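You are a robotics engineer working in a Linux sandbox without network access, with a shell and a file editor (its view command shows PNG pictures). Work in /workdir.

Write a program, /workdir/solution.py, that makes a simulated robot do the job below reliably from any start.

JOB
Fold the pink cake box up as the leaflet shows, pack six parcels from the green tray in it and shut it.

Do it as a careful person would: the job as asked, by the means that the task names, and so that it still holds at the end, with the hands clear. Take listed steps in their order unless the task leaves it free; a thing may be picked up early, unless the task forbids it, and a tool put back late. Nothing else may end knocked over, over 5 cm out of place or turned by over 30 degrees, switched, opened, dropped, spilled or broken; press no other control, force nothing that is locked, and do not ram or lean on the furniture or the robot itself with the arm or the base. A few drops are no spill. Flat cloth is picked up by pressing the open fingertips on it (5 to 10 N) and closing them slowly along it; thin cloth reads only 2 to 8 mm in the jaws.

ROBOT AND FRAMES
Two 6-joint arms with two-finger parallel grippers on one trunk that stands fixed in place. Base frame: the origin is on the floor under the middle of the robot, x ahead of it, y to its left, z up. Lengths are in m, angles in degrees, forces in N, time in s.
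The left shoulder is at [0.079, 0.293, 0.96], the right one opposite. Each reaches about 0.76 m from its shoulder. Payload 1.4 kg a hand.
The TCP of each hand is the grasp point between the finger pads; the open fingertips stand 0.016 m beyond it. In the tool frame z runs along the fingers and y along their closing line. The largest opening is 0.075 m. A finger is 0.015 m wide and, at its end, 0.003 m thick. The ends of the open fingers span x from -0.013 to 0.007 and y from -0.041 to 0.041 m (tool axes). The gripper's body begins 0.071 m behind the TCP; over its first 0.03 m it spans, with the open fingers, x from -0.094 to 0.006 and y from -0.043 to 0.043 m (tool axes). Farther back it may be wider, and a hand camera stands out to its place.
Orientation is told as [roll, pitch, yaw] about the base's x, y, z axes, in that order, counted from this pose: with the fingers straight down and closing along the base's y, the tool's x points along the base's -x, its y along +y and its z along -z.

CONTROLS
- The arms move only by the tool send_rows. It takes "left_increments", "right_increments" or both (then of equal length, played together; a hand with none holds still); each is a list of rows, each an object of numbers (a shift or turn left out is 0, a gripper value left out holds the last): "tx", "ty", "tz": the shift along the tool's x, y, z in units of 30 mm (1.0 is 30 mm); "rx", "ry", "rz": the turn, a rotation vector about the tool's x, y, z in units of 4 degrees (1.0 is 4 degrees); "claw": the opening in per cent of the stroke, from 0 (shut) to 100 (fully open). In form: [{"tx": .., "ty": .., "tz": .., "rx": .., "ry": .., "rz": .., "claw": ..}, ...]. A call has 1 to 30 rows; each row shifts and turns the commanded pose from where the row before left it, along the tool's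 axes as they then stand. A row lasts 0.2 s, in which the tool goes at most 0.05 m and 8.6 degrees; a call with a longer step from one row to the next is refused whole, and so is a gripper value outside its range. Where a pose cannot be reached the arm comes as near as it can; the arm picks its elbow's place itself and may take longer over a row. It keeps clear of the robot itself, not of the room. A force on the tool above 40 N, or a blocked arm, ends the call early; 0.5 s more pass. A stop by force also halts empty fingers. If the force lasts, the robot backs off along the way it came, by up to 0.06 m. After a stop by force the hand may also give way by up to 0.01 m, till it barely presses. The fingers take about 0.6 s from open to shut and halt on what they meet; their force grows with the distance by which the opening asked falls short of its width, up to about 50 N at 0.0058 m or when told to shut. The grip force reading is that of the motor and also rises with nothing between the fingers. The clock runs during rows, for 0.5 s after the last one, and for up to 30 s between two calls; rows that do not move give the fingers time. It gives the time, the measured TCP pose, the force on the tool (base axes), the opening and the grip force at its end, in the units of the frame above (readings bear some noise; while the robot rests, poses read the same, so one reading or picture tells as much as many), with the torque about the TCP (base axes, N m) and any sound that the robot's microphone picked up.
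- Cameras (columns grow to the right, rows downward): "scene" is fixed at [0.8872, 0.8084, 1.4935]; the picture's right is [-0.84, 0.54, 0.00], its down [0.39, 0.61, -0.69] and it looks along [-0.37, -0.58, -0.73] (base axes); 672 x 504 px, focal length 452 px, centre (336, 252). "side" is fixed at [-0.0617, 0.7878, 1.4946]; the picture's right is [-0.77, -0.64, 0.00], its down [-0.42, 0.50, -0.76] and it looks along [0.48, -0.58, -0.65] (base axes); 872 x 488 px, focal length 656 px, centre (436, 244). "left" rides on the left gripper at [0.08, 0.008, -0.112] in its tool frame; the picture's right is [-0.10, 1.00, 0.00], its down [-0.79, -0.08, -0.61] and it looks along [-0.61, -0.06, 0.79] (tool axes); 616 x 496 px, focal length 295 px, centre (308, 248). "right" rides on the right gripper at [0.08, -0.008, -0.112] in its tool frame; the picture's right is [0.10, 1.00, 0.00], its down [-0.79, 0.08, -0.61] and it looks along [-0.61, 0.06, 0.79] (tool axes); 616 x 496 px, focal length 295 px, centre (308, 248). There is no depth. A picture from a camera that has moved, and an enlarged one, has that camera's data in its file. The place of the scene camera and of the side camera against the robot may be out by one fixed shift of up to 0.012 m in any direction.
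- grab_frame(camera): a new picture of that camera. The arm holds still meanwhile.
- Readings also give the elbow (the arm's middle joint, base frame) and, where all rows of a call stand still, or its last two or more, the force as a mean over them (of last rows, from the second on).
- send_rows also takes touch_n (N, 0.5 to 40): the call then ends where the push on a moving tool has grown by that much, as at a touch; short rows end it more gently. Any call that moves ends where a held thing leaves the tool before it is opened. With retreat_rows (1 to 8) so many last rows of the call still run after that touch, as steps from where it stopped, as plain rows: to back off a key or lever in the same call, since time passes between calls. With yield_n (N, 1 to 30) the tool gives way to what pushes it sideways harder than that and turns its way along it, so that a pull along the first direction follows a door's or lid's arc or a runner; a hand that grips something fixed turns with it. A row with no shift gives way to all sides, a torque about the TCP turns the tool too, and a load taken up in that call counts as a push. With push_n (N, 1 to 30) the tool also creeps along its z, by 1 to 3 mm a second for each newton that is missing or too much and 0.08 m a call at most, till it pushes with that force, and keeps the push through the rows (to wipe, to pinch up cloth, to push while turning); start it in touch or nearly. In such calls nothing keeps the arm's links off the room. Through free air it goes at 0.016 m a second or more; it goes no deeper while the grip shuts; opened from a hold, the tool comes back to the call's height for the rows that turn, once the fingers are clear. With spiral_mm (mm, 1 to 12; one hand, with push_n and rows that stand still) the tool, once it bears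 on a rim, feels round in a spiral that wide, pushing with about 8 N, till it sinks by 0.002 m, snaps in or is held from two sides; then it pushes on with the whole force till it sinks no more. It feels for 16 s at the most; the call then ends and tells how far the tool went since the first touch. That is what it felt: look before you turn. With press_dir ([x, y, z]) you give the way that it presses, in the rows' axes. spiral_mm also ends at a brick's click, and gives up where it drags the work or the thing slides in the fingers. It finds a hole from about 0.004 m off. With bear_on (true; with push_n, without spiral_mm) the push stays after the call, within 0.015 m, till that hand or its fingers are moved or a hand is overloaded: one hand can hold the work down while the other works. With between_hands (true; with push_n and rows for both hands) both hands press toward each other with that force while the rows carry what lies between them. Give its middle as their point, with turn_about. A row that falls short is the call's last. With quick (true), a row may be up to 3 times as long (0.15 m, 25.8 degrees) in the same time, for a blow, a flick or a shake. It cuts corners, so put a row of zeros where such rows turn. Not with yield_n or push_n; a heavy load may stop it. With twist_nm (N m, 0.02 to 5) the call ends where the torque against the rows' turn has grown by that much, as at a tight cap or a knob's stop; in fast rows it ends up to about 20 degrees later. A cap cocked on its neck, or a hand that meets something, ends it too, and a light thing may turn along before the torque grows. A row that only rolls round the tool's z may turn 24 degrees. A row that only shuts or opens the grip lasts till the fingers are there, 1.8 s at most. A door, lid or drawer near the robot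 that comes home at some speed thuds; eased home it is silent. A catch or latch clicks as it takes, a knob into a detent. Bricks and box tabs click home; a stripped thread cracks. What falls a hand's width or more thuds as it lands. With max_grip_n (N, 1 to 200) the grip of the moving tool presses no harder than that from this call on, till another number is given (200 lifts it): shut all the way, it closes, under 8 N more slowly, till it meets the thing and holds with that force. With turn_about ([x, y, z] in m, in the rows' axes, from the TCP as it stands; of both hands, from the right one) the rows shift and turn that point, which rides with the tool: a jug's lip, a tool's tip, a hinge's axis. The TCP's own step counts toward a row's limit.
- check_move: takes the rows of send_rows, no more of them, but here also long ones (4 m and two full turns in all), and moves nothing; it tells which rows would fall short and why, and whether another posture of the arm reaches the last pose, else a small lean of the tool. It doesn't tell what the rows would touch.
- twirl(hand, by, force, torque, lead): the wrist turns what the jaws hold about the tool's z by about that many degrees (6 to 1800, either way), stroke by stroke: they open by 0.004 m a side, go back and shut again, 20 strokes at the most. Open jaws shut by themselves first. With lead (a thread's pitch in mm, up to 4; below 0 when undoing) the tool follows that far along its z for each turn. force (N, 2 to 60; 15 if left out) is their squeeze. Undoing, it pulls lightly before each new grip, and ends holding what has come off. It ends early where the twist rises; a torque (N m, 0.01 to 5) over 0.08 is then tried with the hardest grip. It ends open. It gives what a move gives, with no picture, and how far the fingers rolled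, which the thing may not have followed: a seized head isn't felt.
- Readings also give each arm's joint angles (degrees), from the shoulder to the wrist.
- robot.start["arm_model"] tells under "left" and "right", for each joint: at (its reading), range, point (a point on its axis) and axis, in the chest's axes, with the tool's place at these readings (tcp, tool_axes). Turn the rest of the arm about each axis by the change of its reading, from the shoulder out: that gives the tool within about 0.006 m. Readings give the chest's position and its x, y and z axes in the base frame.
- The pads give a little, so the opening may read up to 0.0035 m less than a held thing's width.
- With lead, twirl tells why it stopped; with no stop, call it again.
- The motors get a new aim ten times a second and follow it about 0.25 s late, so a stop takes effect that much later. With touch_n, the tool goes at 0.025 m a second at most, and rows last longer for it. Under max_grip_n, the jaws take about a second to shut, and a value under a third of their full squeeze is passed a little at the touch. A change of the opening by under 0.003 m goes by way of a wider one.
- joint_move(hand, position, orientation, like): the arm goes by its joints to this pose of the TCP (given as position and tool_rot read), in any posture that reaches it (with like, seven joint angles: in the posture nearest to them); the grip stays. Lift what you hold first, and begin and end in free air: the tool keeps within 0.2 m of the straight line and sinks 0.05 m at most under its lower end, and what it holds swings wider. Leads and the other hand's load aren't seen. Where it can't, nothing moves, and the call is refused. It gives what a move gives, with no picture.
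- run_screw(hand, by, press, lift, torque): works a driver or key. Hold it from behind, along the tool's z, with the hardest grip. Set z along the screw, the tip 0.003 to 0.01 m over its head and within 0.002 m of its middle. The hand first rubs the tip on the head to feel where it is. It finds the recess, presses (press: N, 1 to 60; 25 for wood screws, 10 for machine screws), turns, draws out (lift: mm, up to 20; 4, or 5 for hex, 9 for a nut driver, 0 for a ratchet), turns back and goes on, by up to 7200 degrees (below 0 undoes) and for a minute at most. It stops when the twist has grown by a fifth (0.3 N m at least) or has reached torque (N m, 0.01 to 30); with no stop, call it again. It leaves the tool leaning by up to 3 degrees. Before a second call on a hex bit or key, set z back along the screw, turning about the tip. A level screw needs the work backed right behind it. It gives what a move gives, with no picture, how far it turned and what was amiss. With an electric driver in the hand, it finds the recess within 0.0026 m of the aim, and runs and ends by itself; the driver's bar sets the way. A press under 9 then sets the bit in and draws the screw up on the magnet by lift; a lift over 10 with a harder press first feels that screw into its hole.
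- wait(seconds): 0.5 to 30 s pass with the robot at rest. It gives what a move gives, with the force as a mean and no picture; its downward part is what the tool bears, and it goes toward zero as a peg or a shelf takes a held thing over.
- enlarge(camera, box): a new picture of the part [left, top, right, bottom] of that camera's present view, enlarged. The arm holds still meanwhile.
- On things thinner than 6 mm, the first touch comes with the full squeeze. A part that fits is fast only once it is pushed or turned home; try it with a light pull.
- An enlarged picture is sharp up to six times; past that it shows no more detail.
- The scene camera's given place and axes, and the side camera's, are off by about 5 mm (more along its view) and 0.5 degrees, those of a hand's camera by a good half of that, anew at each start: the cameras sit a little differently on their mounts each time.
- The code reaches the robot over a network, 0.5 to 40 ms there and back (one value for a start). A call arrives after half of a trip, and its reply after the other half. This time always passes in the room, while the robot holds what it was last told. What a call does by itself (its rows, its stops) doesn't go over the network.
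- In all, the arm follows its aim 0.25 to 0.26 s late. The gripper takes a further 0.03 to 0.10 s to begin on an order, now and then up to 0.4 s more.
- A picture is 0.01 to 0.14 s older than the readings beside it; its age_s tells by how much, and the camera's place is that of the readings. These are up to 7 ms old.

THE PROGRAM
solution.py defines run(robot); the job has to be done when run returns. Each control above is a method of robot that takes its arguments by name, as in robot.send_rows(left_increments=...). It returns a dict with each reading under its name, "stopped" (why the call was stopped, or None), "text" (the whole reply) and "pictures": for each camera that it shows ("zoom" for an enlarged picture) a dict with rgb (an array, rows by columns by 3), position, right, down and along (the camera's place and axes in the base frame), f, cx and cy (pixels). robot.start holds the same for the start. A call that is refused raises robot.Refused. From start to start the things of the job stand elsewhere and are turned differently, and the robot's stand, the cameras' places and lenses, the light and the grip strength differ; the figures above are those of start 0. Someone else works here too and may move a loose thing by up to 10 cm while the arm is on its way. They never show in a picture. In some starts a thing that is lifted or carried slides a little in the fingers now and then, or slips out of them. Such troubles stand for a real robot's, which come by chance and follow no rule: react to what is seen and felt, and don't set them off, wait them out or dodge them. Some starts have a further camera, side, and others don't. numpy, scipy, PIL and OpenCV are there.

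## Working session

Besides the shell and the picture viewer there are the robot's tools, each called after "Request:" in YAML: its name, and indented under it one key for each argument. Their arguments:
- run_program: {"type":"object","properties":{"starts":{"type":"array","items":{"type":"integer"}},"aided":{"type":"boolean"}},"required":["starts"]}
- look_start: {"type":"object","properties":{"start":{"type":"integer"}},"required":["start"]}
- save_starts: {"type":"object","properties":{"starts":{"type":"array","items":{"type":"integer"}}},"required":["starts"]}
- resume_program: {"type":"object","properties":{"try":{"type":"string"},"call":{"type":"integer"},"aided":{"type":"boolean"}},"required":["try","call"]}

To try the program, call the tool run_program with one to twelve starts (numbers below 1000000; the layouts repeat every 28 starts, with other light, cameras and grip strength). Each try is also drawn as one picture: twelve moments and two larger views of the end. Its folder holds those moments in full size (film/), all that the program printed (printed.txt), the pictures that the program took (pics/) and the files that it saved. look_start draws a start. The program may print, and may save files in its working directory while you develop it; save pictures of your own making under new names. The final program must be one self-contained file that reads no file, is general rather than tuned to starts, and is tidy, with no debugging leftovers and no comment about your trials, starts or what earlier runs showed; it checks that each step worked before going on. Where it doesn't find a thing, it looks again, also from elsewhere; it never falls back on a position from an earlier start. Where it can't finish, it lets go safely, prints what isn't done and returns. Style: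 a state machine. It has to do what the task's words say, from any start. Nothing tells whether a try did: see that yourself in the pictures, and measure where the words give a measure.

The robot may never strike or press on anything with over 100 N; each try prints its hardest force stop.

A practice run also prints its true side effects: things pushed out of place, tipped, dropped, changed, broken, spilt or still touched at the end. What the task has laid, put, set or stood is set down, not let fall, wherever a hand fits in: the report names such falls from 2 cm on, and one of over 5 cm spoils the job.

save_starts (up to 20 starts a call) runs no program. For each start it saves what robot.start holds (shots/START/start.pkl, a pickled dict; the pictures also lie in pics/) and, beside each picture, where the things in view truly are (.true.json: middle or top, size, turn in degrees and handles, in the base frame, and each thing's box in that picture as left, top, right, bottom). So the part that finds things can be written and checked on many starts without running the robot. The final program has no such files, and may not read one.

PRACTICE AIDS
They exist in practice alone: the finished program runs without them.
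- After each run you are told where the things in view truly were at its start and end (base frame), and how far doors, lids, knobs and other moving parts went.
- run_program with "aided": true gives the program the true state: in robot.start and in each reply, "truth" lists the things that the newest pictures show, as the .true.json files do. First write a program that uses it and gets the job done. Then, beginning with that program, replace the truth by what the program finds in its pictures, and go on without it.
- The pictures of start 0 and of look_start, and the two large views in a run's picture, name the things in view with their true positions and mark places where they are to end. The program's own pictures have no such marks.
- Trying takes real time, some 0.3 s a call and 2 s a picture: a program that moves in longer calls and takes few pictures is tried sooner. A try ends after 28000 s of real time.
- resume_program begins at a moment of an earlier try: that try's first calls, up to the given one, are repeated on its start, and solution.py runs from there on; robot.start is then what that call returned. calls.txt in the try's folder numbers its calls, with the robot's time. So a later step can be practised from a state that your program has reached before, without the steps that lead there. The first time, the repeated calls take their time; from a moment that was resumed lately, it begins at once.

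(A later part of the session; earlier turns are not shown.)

```bash
cd /workdir; cat src/6_motion.py; cat src/7_folds.py
```

```text
# ---------------------------------------------------------------- moving
FELL_SHORT = 'the arm did not follow'
PARKED = {name: (np.array([0.28, side * 0.42, TABLE + 0.21]), about(UP, side * 25) @ FINGERS_DOWN)
          for name, side in (('left', 1), ('right', -1))}


def between(start, end, share):
    (p0, r0), (p1, r1) = start, end
    return p0 + share * (p1 - p0), r0 @ turn(share * turn_vector(r0.T @ r1))


def pose_gap(start, end):
    return np.linalg.norm(end[0] - start[0]), np.degrees(np.linalg.norm(turn_vector(start[1].T @ end[1])))


def lies_apart(one, other, distance, degrees):
    return np.linalg.norm(one[:2] - other[:2]) > distance or abs(wrapped(one[2] - other[2])) > degrees


def carried_along(pose, start, end):
    """Where a pose goes when the box goes from one lie to another."""
    change = about(UP, end[2] - start[2])
    return np.r_[end[:2], 0] + change @ (pose[0] - np.r_[start[:2], 0]), change @ pose[1]


def held(values, k):
    return values[min(k, len(values) - 1)]


def raised(pose, height):
    return pose[0] + height * UP, pose[1]


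def backed(pose, distance):
    return pose[0] - distance * pose[1][:, 2], pose[1]


class Mover:
    """Takes true poses of the hands and turns them into rows."""

    def __init__(self, robot, world):
        self.robot, self.world, self.arms = robot, world, world.arms
        self.aims = {name: arm.joints.copy() for name, arm in self.arms.items()}
        self.trims = {name: np.zeros(3) for name in self.arms}
        self.reply, self.adrift, self.pins, self.clicks = robot.start, set(), {}, 0

    def call(self, control, **arguments):
        reply = getattr(self.robot, control)(**arguments)
        self.clicks += str(reply.get('heard')).count('click')
        if 'left_position' in reply:
            self.reply = reply
            for arm in self.arms.values():
                arm.read(reply)
        return reply

    def rest(self, seconds=0.5):
        self.call('wait', seconds=seconds)

    def view(self, camera):
        return View(self.world, camera, self.call('grab_frame', camera=camera)['pictures'][camera])

    def close_view(self, middle, half_width=0.24):
        """The scene camera's picture of the surroundings of a point, enlarged."""
        whole = View(self.world, 'scene', self.robot.start['pictures']['scene'])
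        size = np.array(whole.hidden.shape[::-1], float)
        half = min(whole.f * half_width / whole.depth(middle), size[0] / 2) * size / size[0]
        centre = np.clip(whole.project(middle), half, size - half)
        reply = self.call('enlarge', camera='scene', box=[float(v) for v in (*(centre - half), *(centre + half))])
        return View(self.world, 'scene', reply['pictures']['zoom'])

    def glance(self, name, distance=0.02):
        """Bring the box's place and its loose creases up to date by what a hand sees from where it is."""
        self.rest()
        return self.world.study(self.view(name), distance)

    def look(self, name, distance=0.02):
        """The same where much depends on it, with the scene camera's second opinion."""
        if not self.glance(name, distance):
            raise Trouble('the box is not where it was')
        self.second_opinion()

    def second_opinion(self):
        if self.world.loose:
            self.world.study(self.close_view(self.world.outline(carried_by(sum(self.world.loose, ()))).mean(0)), 0)

    def confirm(self, name, *poses):
        """Make sure that the box still lies about where it did, and suit poses that were planned for it."""
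        lie = self.world.box_lie
        if not self.glance(name) or lies_apart(lie, self.world.box_lie, 0.014, 5):
            raise Trouble('the box has moved')
        return [carried_along(pose, lie, self.world.box_lie) for pose in poses]

    def peer(self, name, eye, targets, unlike=(), opening=None):
        """A picture of the targets, by a hand's camera from about this point."""
        self.travel(name, plan_look(self.world, name, eye, targets, unlike), opening)
        self.rest()
        return self.view(name)

    def park(self, name, opening=None):
        if pose_gap(self.aim(name), PARKED[name])[0] > 0.02:
            self.travel(name, PARKED[name], opening)

    def withdraw(self):
        """Park the right hand, and the left one first if that may be in its way."""
        if self.way_to('right', PARKED['right'], 0)[0] > 1e-4:
            self.park('left')
        self.park('right')

    def let_go(self, name, keep_grip=False):
        """Ease any press, open the jaws somewhat and lift the hand clear."""
        arm = self.arms[name]
        self.pins.pop(name, None)
        if arm.pose[0][2] < TABLE + 0.09:
            self.play({name: [arm.joints] * 4}, None if keep_grip else {name: arm.opening + 0.016})
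            self.play({name: self.way_up(name, self.aims[name], 0.13)})

    def squeeze(self, name):
        return self.reply[name + '_finger_force']

    def aim(self, name):
        """The true pose that the hand was last sent to."""
        return self.arms[name].true_chain(self.aims[name])[:2]

    def resume_from_reading(self, name):
        arm = self.arms[name]
        arm.command, self.aims[name], self.trims[name] = arm.reading, arm.joints.copy(), np.zeros(3)

    def realign(self, name):
        """After a stop, the commanded pose is not known well; a move by the joints sets it afresh."""
        self.resume_from_reading(name)
        command, reply = self.arms[name].command, self.reply
        try:
            self.call('joint_move', hand=name, position=reply[name + '_position'],
                      orientation=reply[name + '_tool_rot'], like=reply[name + '_joint angles'])
        except self.robot.Refused:
            self.adrift.add(name)
            return
        self.arms[name].command = command
        self.adrift.discard(name)

    def along_lines(self, name, poses, speed=0.1, seed=None):
        """Joint angles for each row of a way along straight lines through the poses."""
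        arm, joints = self.arms[name], self.aims[name] if seed is None else seed
        way, start = [], arm.true_chain(joints)[:2]
        for end in poses:
            distance, degrees = pose_gap(start, end)
            count = max(1, int(np.ceil(max(distance / (0.2 * speed), degrees / min(7., 100 * speed)) - 0.05)))
            for share in np.arange(1, count + 1) / count:
                last, joints = joints, arm.solve(*between(start, end, share), joints)
                if joints is None or np.abs(joints - last).max() > 0.6:
                    raise Trouble(f'the {name} hand cannot reach {np.round(end[0], 3)}')
                way.append(joints)
            start = end
        return way

    def along_joints(self, name, start, end):
        chain, way = self.arms[name].chain, [start]
        for share in np.linspace(0, 1, 121)[1:]:
            joints = start + share * (end - start)
            distance, degrees = pose_gap(chain(way[-1])[:2], chain(joints)[:2])
            if distance > 0.036 or degrees > 6 or share == 1:
                way.append(joints)
        return way[1:]

    def rows_to(self, name, joints, claw):
        """The row that takes the commanded pose to these joint angles."""
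        arm, self.aims[name] = self.arms[name], joints
        (p0, r0), (p1, r1) = arm.command, arm.chain(joints)[:2]
        distance, degrees = pose_gap((p0, r0), (p1 + self.trims[name], r1))
        p1, r1 = arm.command = between((p0, r0), (p1 + self.trims[name], r1), 1 / max(1, distance / 0.049, degrees / 8.5))
        values = np.r_[(p1 - p0) @ r0 / 0.03, np.degrees(turn_vector(r0.T @ r1)) / 4]
        row = dict(zip(('tx', 'ty', 'tz', 'rx', 'ry', 'rz'), map(float, values)))
        if claw is not None:
            row['claw'] = float(np.clip(100 * claw / STROKE, 0, 100))
        return row

    def play(self, ways, claws=None, carrying=False, insist=False, **options):
        """Send the hands along their ways of joint angles together. Returns why they were stopped, if so.

        Card that gives way between the jaws is reported as a lost load; unless a load is carried, the rows go on.
        If insisted on, they also go on after a stop by force, which a fingertip that skids under its press brings about.
        """
        claws = {name: np.atleast_1d(claw) for name, claw in (claws or {}).items()}
        steps = [{name: (held(way, k), held(claws.get(name, [None]), k)) for name, way in ways.items()}
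                 for k in range(max(map(len, ways.values())))]
        stops = 0
        while steps:
            rows = {name + '_increments': [self.rows_to(name, *step[name]) for step in steps[:30]] for name in steps[0]}
            reply = self.call('send_rows', **rows, **options)
            if stopped := reply['stopped']:
                stops, row = stops + 1, re.search(r'row (\d+)', stopped)
                standing = {name: (aim, None) for name, aim in self.aims.items()}
                self.adrift = set(self.arms)
                for name in self.arms:
                    self.resume_from_reading(name)
                if not row or stops > 3 or not ('left the tool' in stopped and not carrying or 'force' in stopped and insist):
                    return stopped
                steps = [{**standing, **step} for step in steps[min(int(row[1]), len(steps)) - 1:]]
                steps = [{name: (self.aims[name] + share * (joints - self.aims[name]), None) for name, (joints, _) in steps[0].items()}
                         for share in (0.35, 0.7, 1)] + steps
                continue
            for name in steps[0]:
                distance, degrees = pose_gap(self.arms[name].command, self.arms[name].reading)
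                if 'out of reach' in reply['text'] or distance > 0.13 or degrees > 40:
                    self.realign(name)
                    return FELL_SHORT
            steps = steps[30:]
        return None

    def line(self, name, poses, speed=0.1, opening=None, **options):
        claws = None if opening is None else {name: opening}
        return self.play({name: self.along_lines(name, poses, speed)}, claws, **options)

    def grip(self, name, opening, **options):
        return self.play({name: [self.aims[name]]}, {name: opening}, **options)

    def way_through(self, name, poses, pushes=None):
        """A row for each pose; a push is a force and the point of the tool that is to give it."""
        arm, joints, way = self.arms[name], self.aims[name], []
        for k, pose in enumerate(poses):
            joints = arm.solve(*pose, joints)
            if joints is None:
                raise Trouble(f'the {name} hand cannot reach {np.round(pose[0], 3)}')
            way.append(arm.pushing(joints, *held(pushes, k)) if pushes else joints)
        return way

    def follow(self, name, poses, openings=None, pushes=None, **options):
        claws = None if openings is None else {name: openings}
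        return self.play({name: self.way_through(name, poses, pushes)}, claws, **options)

    def way_to(self, name, pose, opening):
        """The cost and the rows of a way up, over by the joints and down, at the least height that keeps well clear of everything."""
        arm, goal = self.arms[name], self.arms[name].solve(*pose)
        if goal is None:
            raise Trouble(f'the {name} hand cannot reach {np.round(pose[0], 3)}')
        best = np.inf, None
        for height in (0, 0.08, 0.12, 0.17, 0.23, 0.3):
            up, down = self.way_up(name, self.aims[name], height), self.way_up(name, goal, height)
            way = up + self.along_joints(name, up[-1], down[-1]) + down[-2::-1]
            tcps, tools = map(np.array, zip(*(arm.true_chain(joints)[:2] for joints in way)))
            room = self.world.room_for(name, tcps, tools, max(opening, arm.opening))
            gone = np.r_[0, np.cumsum(np.linalg.norm(np.diff(tcps, axis=0), axis=1) + 0.03 * np.abs(np.diff(way, axis=0)).max(1))]
            wanted = np.minimum(np.minimum(room[0] + 0.2 * gone, room[-1] + 0.2 * (gone[-1] - gone)), 0.02)
            lack = np.square(np.maximum(wanted - room, 0)).sum()
            if lack + 1e-4 * height < best[0]:
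                best = lack + 1e-4 * height, way[1:]
            if lack < 1e-5:
                break
        return best

    def way_up(self, name, joints, height):
        arm, way = self.arms[name], [joints]
        tcp, tool = arm.true_chain(joints)[:2]
        rise = TABLE + height - tcp[2]
        for lift in np.linspace(0, rise, int(np.ceil(max(rise, 0) / 0.025)) + 1)[1:]:
            higher = arm.solve(tcp + lift * UP, tool, way[-1], np.array([3, 3, 20, 3, 3, 3]))
            way.append(way[-1] + [0, -0.06, 0, 0, 0, 0] if higher is None else higher)
        return way

    def travel(self, name, pose, opening=None):
        for _ in range(2):
            if name in self.adrift:
                self.realign(name)
            _, way = self.way_to(name, pose, self.arms[name].opening if opening is None else opening)
            if opening is None:
                stopped = self.play({name: way + way[-1:]}, carrying=True)
            else:
                stopped = self.play({name: way + way[-1:]}, {name: opening}, max_grip_n=200)
            if stopped != FELL_SHORT:
                break
        if stopped:
            raise Trouble(f'the {name} hand was stopped on its way ({stopped})')

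    def settle(self, name, pose, within=0.0008, tries=4):
        """Make up for friction and sag till the free hand truly stands at the pose."""
        arm = self.arms[name]
        for _ in range(tries):
            miss = pose[0] - arm.pose[0]
            if np.linalg.norm(miss) < within:
                break
            self.trims[name] = self.trims[name] + 0.8 * np.clip(self.aim(name)[0] - arm.pose[0], -0.01, 0.01)
            self.line(name, [pose, pose])
        return np.linalg.norm(pose[0] - arm.pose[0])


TIP = mm(0, 0, 16)


def stances(lean=(0, 0), spread=(0, 12, 24, 36), headings=range(-180, 180, 20)):
    """Ways to hold a hand, each with its departure from the wanted lean (degrees toward x and y)."""
    for size in spread:
        for direction in range(0, 360, 45 if size else 360):
            x, y = np.add(lean, size * ray(direction))
            for heading in headings:
                yield size, turn(np.radians([y, -x, 0])) @ about(UP, heading) @ FINGERS_DOWN


def handiest(world, hand, motions, opening, room=0.012, **scene):
    """Of these motions (cost, TCPs, tool axes and whatever else), the one that suits the arm best, or None."""
    arm, motions = world.arms[hand], list(motions)
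    costs, tcps, tools = (np.array(column) for column in list(zip(*motions))[:3])
    joints, slack = arm.reach(tcps, tools)
    slack = np.where(np.abs(np.diff(joints, axis=1, prepend=joints[:, :1])).max((1, 2)) < 1.5, slack.min(1), -1)
    worths = np.minimum(slack, 22) - costs - 1.5 * np.abs(joints[:, 0] - arm.joints).max(1)
    order = np.array([k for k in np.argsort(-worths) if slack[k] > 4], int)
< truncated lines 308-644 >
....0045 * ray(angle - 90), tilt, 0., 2.5 * ray(angle + 90), 0.))
    for angle in np.r_[90:187:8, 186, 186]:
        tip = top + radius * ray(angle) + np.interp(angle, [90, 180], [0.0045, CARD / 2]) * ray(angle - 90)
        backing = np.interp(angle, [90, 114, 162, 186], [0.006, 0.02, 0.02, 0.008])
        force = np.array([np.interp(angle, [130, 186], [-4, -2]), 7 * ray(angle)[0]])
        steps.append((tip, tilt, (backing - tip[0]) / ray(tilt)[0], force, 0.))
    return steps


def propping_steps(tilt):
    """A front that has been rolled before needs only to be pushed upright."""
    steps = [(mm(75, up), tilt, 0., np.zeros(2), 0.) for up in (85, 50, 24)]
    return steps + [(0.04 * ray(angle) + 0.003 * ray(angle - 90), tilt, 0., 2 * ray(angle + 90), 0.) for angle in range(20, 91, 7)]


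def combing_steps(tilt):
    """Astride the front wall, the inner finger takes the inner wall down and the jaws shut it against the wall."""
    steps = [(mm(-35, up), tilt, 0.056, np.array([-press / 4, -press]), 0.)
             for up, press in ((85, 0), (62, 0), (48, 0), (40, 2), (35, 4), (35, 4))]
    steps += [(mm(-37, 34), part * tilt, 0.062, np.array([0., -4]), 0.) for part in (0.73, 0.46, 0.23, 0)]
    return steps + [(mm(out, up), 0, (backing - out) / 1000, np.array([0., -press]), 0.) for out, up, backing, press in (
        (-35, 31, 20, 4), (-35, 29, 10, 4), (-34, 26, 3, 4), (-32, 22, 2, 3), (-27, 18, 2, 2), (-22, 16, 2, 0),
        (-17, 16, 1.5, 0), (-12, 16.5, 0.5, 0), (-8, 17, -1, 0), (-8, 17, -3.5, 0), (-8, 17, -3.5, 0))]


def pressing_steps(tilt):
    """The shut fingers press the rim down, so that the tabs sink into their slots."""
    return [(mm(-10, up), tilt, 0., np.array([0., -press]), 0.)
            for up, press in ((75, 0), (66, 0), (60, 0), (56, 0), (53, 5), (53, 10), (52, 15), (52, 20), (52, 25))]


class Stroke:
    """A hand's steps in a section across a wall, and how well they suit the arm."""

    def __init__(self, world, wall, hand, steps, offset, pitch, flip):
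        self.world, self.hand, self.steps = world, hand, steps
        self.section = Section(world, wall, hand, offset, pitch, flip)
        self.openings = [step[2] for step in steps]
        self.locate()
        self.tcps, self.tools = map(np.array, zip(*self.poses))
        self.joints, slack = world.arms[hand].reach(self.tcps, self.tools)
        self.slack = slack.min() if np.ptp(self.joints, axis=0).max() < 2.5 else -1
        self.worth = min(self.slack, 20) - 0.3 * abs(pitch)

    def locate(self):
        section = self.section
        section.locate()
        self.poses = [section.pose(tip, tilt, opening) for tip, tilt, opening, _, _ in self.steps]
        self.pushes = [(force[0] * section.out + force[1] * UP, section.inner_tip(opening * (1 - 2 * share)))
                       for _, _, opening, force, share in self.steps]

    def room(self, part=slice(None), other=()):
        ignore = carried_by([self.section.hinge]) | {'near front ear', 'far front ear'}
        return self.world.room_for(self.hand, self.tcps[part] + 0.004 * UP, self.tools[part], self.openings[part][-1],
                                   ignore, other=other).min()

    def swept(self, part=slice(None, None, 3)):
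        arm = self.world.arms[self.hand]
        return [block for joints, opening in zip(self.joints[part], self.openings[part]) for block in arm.blocks(joints, opening)]

    def begin(self, mover, look):
        """Go to the first step, and suit the steps to what a look from there shows."""
        mover.travel(self.hand, self.poses[0], self.openings[0])
        if look:
            look(self.hand)
        self.locate()
        mover.settle(self.hand, self.poses[0], 0.0012, 2)

    def run(self, mover, *marks):
        """Go through the steps from the first mark to the last, with a pause at each."""
        for part in map(slice, marks, marks[1:]):
            mover.follow(self.hand, self.poses[part], self.openings[part], self.pushes[part])


def strokes(world, hand, ways, offsets, pitches, wall='front'):
    """The strokes that a hand can make, the handiest first."""
    found = [Stroke(world, wall, hand, *choice) for choice in product(ways, offsets, pitches, (-1, 1))]
    return sorted((stroke for stroke in found if stroke.slack > 4 and stroke.room() > 0), key=lambda stroke: -stroke.worth)


def creasing_steps(start, tilt, press):
    """The shut fingers take a side wall over from outside, press it down firmly and let it come back."""
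    def step(angle, force):
        lean = max(angle, 90 + tilt)
        tip = FLAPS['near'][0] * ray(angle) - 0.012 * ray(lean) + CARD / 2 * ray(lean - 90) + 0.003 * ray(tilt)
        return tip, tilt, 0., force * ray(angle + np.interp(angle, [90, 140], [90, 100])), 0.

    first = step(start, 0)[0] + 0.014 * ray(tilt)
    steps = [(first + up * ray(90 + min(tilt, 0)), tilt, 0., np.zeros(2), 0.) for up in (0.035, 0.018, 0)]
    steps += [step(angle, 4.5) for angle in np.linspace(start, 125, int((125 - start) / 7) + 2)]
    steps += [step(angle, np.interp(angle, [125, 146], [4.5, press])) for angle in (130, 134, 138, 142, 146)]
    steps += [step(angle, force) for angle, force in ((143, press / 2), (136, 3), (126, 2), (116, 1), (106, 0), (96, 0), (86, 0))]
    return steps + [(mm(*tip), tilt, 0., np.zeros(2), 0.) for tip in ((20, 45), (20, 65), (15, 85))]


def plan_crease(world, wall, press):
    """The left hand's stroke that creases a side wall and the right hand's pin, or None."""
    ways = [creasing_steps(min(world.angles[wall], 80), tilt, press) for tilt in (-12, 0, 12, 24)]
    spots = [mm(x, -112, 0) for x in (0, -40, 40)]
    for stroke in strokes(world, 'left', ways, (0,), (0, 12, -12, 24, -24), wall):
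        if anchor := plan_pin(world, 'right', spots, stroke.swept()):
            return stroke, anchor
    return None


def crease_wall(mover, wall, stroke, anchor):
    """Fold a side wall well past upright, so that it stays upright; the other hand holds the box."""
    world = mover.world
    start = world.angles[wall]
    mover.travel('left', stroke.poses[0], 0.)
    pin(mover, 'right', anchor, 20)
    stroke.begin(mover, mover.confirm)
    if world.angles[wall] < start - 8:
        raise Trouble(f'the {wall} wall is lower than it seemed')
    world.loosen(wall, 20, 110)
    stroke.run(mover, 1, 3, -15, -10)
    mover.rest(6)
    stroke.run(mover, -10, None)
    unpin(mover, 'right')
    mover.park('right')
    for ear in carried_by([wall]) - {wall}:
        world.expect(ear, -11, 3)
    look_across(mover, stroke.section, (-0.07, -0.05, -0.09))


def floor_pin(world, stroke):
    return plan_pin(world, 'left', [mm(x, 30, 0) for x in (0, -30, 30)], stroke.swept() + stroke.swept(slice(-1, None)))


def plan_lift(world):
    for lift in strokes(world, 'right', [lifting_steps()], (0, -0.02, 0.02), range(-40, 41, 8))[:12]:
        if anchor := floor_pin(world, lift):
            return lift, anchor
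    raise Trouble('the front cannot be lifted where the box lies')


def plan_roll(world, steps):
    """How the right hand rolls the front over, how the left one takes over from it, and where it first pins the floor."""
    rolls = strokes(world, 'right', [steps(tilt) for tilt in (-32, -42)], (0.068, -0.068), range(-24, 37, 12))
    combs = strokes(world, 'left', [combing_steps(tilt) for tilt in (14, 26)], (-0.06, -0.04, 0.04, 0.06), range(-24, 37, 12))
    pairs = [(roll.worth + comb.worth - 1000 * max(0.02 - room, 0), roll, comb)
             for roll in rolls for holding in [roll.swept(slice(-1, None))] for comb in combs
             if roll.section.offset * comb.section.offset < 0 and (room := comb.room(slice(0, 6, 2), holding)) > 0]
    for _, roll, comb in sorted(pairs, key=lambda pair: -pair[0])[:12]:
        if anchor := floor_pin(world, roll):
            return roll, comb, anchor
    raise Trouble('the front cannot be rolled where the box lies')


def lift_front(mover):
    world = mover.world
    lift, anchor = plan_lift(world)
    pin(mover, 'left', anchor, 20)
    lift.begin(mover, mover.confirm)
    world.loosen('front', 0, 80)
    world.expect('rim', world.angles['rim'] + 3, 5)
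    world.expect('inner', world.angles['inner'], 5)
    lift.run(mover, 0, 5, 9, 14, 20, 34, None)
    unpin(mover, 'left')
    mover.look('right')


def roll_front(mover, steps):
    """Bring the front up and its inner wall over. Returns the left hand's stroke, which ends holding the two together."""
    world = mover.world
    roll, comb, anchor = plan_roll(world, steps)
    pin(mover, 'left', anchor, 22)
    roll.begin(mover, mover.confirm)
    roll.run(mover, 1, -10, -6, -3, None)
    for hinge, angle in (('front', 90), ('rim', 58), ('inner', 20)):
        world.expect(hinge, angle, 6)
    unpin(mover, 'left', 0.08)
    comb.begin(mover, mover.confirm)
    comb.run(mover, 1, 6)
    tip, tilt, opening = roll.steps[-1][:3]
    mover.follow('right', [roll.section.pose(tip + mm(*shift), tilt, opening)
                           for shift in ((2, 8), (10, 25), (30, 45), (60, 65), (95, 80))])
    comb.run(mover, 6, 10, 13, 16, 18, None)
    mover.follow('left', comb.poses[-1:] * 3, 0.0087)
    section, (tcp, tool) = comb.section, mover.arms['left'].pose
    world.move_box(section.origin, ((tcp + tool @ mm(0, 0, 6) - section.origin) @ section.out + 0.0033) * section.out,
                   np.degrees(angle_about(UP, section.out, section.flip * tool[:, 1])))
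    for hinge, angle in zip(('front', 'rim', 'inner'), LATCHED):
        world.expect(hinge, angle, 3)
    return comb


def press_rim(mover, comb):
    """Press on the rim, and work the jaws that hold the walls together, till the tabs are home."""
    world = mover.world
    offsets = -np.sign(comb.section.offset) * np.array([0.068, 0.05])
    presses = strokes(world, 'right', [pressing_steps(tilt) for tilt in (-45, -55)], offsets, range(-24, 37, 12))
    if mover.clicks >= 2 or not presses:
        return
    press = max(presses, key=lambda stroke: 1000 * min(stroke.room(other=world.arms['left'].blocks()), 0.015) + stroke.worth)
    press.begin(mover, None)
    press.run(mover, 1, 4, 5, 6, 7)
    for step, opening in ((7, 0.0087), (7, 0.0035), (7, 0.0092), (8, 0.005), (8, 0.0097), (5, 0.0035), (7, 0.0105)):
        if mover.clicks < 2:
            press.run(mover, step, step + 1)
            mover.follow('left', comb.poses[-1:] * 5, opening)
    mover.follow('right', press.poses[3::-1])


def release_front(mover, section):
    """Open wide before rising, so that a wall that is not fast cannot lift the box."""
    steps = ((-14, 20, 34), (-22, 22, 50), (-30, 24, 66), (-34, 26, 74), (-34, 26, 74), (-34, 45, 74), (-34, 65, 74), (-34, 90, 74))
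    mover.follow('left', [section.pose(mm(out, up), 0, opening / 1000) for out, up, opening in steps],
                 [step[2] / 1000 for step in steps], max_grip_n=200)


# ---------------------------------------------------------------- shifting the box on the table
def tray_gap(world, lie):
    """How far the box would be from the tray if it lay so."""
    place, axes, half = world.blocks['tray']
    corners = world.outline()
    points = np.vstack([corners + share * (np.roll(corners, 1, 0) - corners) for share in (0, 0.25, 0.5, 0.75)])
    points = (points - world.box_place) @ about(UP, lie[2] - world.box_lie[2]).T + np.r_[lie[:2], 0]
    return gap_to_block(((points - place) @ axes)[:, :2], -half[:2], half[:2]).min()


def clear_of_tray(world, lie, gap):
    """This lie of the box, or one so far to the left of it as leaves this gap to the tray."""
    lies = [lie + [0, shift, 0] for shift in np.arange(0, 0.2, 0.005)]
    return next((lie for lie in lies if tray_gap(world, lie) > gap), lies[-1])


def route(world, goal):
    """The lies through which the box goes to a goal without touching the tray."""
    start = world.box_lie
    least = min(tray_gap(world, start) - 0.003, 0.02)
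    for detour in (0, 0.03, 0.06, 0.1):
        marks, lies = [start, start + [0, detour, 0], goal + [0, detour, 0], goal], [start]
        for a, b in zip(marks, marks[1:]):
            count = int(np.ceil(max(np.linalg.norm((b - a)[:2]) / 0.008, abs(b - a)[2] / 2)))
            lies += list(np.linspace(a, b, count + 1)[1:])
        if all(tray_gap(world, lie) > least for lie in lies[::2]):
            break
    return lies


def drag_blank(mover, goal):
    """Press on the flat blank and draw it along; it lags behind the fingertips, and cannot be turned so."""
    world, arm = mover.world, mover.arms['left']
    shifts = np.array([1.2 * (lie - world.box_lie) * [1, 1, 0] for lie in route(world, goal)])
    point = np.r_[world.in_room(mm(0, 20, 0))[:2], TABLE + CARD]
    motions = [(0.5 * cost, point + 0.004 * UP + shifts[[0, len(shifts) // 2, -1]] - tool @ lowest_tip(tool), [tool] * 3)
               for cost, tool in stances()]
    motion = handiest(world, 'left', motions, 0, 0)
    if motion is None:
        raise Trouble('the blank is out of reach')
    tcp, tool = pin(mover, 'left', (motion[1][0] - 0.004 * UP, motion[2][0]), 6)
    start = arm.pose[0]
    mover.follow('left', [(tcp + shift, tool) for shift in shifts[1:]], None,
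                 [(3 * unit(step) - 6 * UP, lowest_tip(tool)) for step in np.diff(shifts, axis=0)])
    world.move_box(start, 0.85 * (arm.pose[0] - start) * [1, 1, 0], 0)
    mover.pins.clear()
    mover.follow('left', [raised(arm.pose, height) for height in (0, 0, 0.01, 0.04, 0.08, 0.11, 0.11)])
    mover.look('left', 0.05)


def slide_box(mover, goal):
    """Pinch the near wall, and take the box by it to a lie."""
    world, arm, lies = mover.world, mover.arms['left'], route(mover.world, goal)
    motions = []
    for offset, pitch, flip in product((0, 0.035, -0.035), (0, 12, -12, 24, -24), (1, -1)):
        grip = Section(world, 'near', 'left', offset, pitch, flip).pose([-CARD / 2, 0.026], 0, CARD)
        poses = [carried_along(grip, lies[0], lies[k]) for k in (0, len(lies) // 2, -1)]
        motions.append((0.4 * abs(pitch) + 100 * abs(offset), *map(np.array, zip(*poses))))
    motion = handiest(world, 'left', motions, CARD, 0, ignore=list(PANELS))
    if motion is None:
        raise Trouble('the near wall is out of reach')
    grip = motion[1][0], motion[2][0]
    mover.travel('left', raised(grip, 0.04), 0.026 + 0.1 * abs(ray(world.angles['near'])[0]))
    grip, = mover.confirm('left', grip)
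    lies = route(world, goal)
    mover.settle('left', raised(grip, 0.035), 0.002, 2)
    mover.follow('left', [raised(grip, height) for height in (0.022, 0.01, 0, 0)])
    mover.grip('left', 0.)
    check_pinch(mover, 'near wall')
    start = arm.pose
    mover.follow('left', [carried_along(raised(grip, 0.002), lies[0], lie) for lie in lies + lies[-1:] * 2])
    end = arm.pose
    world.move_box(start[0], (end[0] - start[0]) * [1, 1, 0], np.degrees(angle_about(UP, start[1][:, 1], end[1][:, 1])))
    mover.follow('left', [raised(end, height) for height in (0, 0, 0, 0.01, 0.03, 0.06, 0.08)], 0.024)
    mover.look('left')
```

```bash
cd /workdir; sed -n 1,175p runs/083_start220/calls.txt | cut -c1-220 | tail -5; grep -n -i -E "stop|reach|joint_move" runs/083_start220/calls.txt | cut -c1-260 | head -40; cat /tmp/v1.py
```

```text
171 290.9 s send_rows
172 292.9 s send_rows
173 294.4 s send_rows
174 298.1 s send_rows
175 299.1 s wait
290:290 506.1 s joint_move
292:292 507.8 s joint_move
324:324 556.2 s joint_move
345:345 575.2 s joint_move
353:353 585.6 s joint_move
373:373 610.8 s joint_move
465:465 732.7 s joint_move
492:492 765.8 s joint_move
538:538 829.0 s joint_move
560:560 848.6 s joint_move
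568:568 860.5 s joint_move
588:588 885.9 s joint_move
612:612 918.9 s joint_move
638:638 952.2 s joint_move
681:681 1007.6 s joint_move
704:704 1028.1 s joint_move
712:712 1040.0 s joint_move
745:745 1086.0 s joint_move
exec(open('/workdir/dev/lib.py').read())
ims=[]
for f in sys.argv[3:]:
    p=glob.glob('/workdir/runs/%s/pics/%s_*.png'%(sys.argv[1],f))[0]; im=cv2.imread(p)[...,::-1].copy(); cv2.putText(im,p.split('/')[-1][:-4],(10,30),0,1,(255,255,0),2); ims.append(im)
save(sys.argv[2],grid(ims,3,(600,470)))
```

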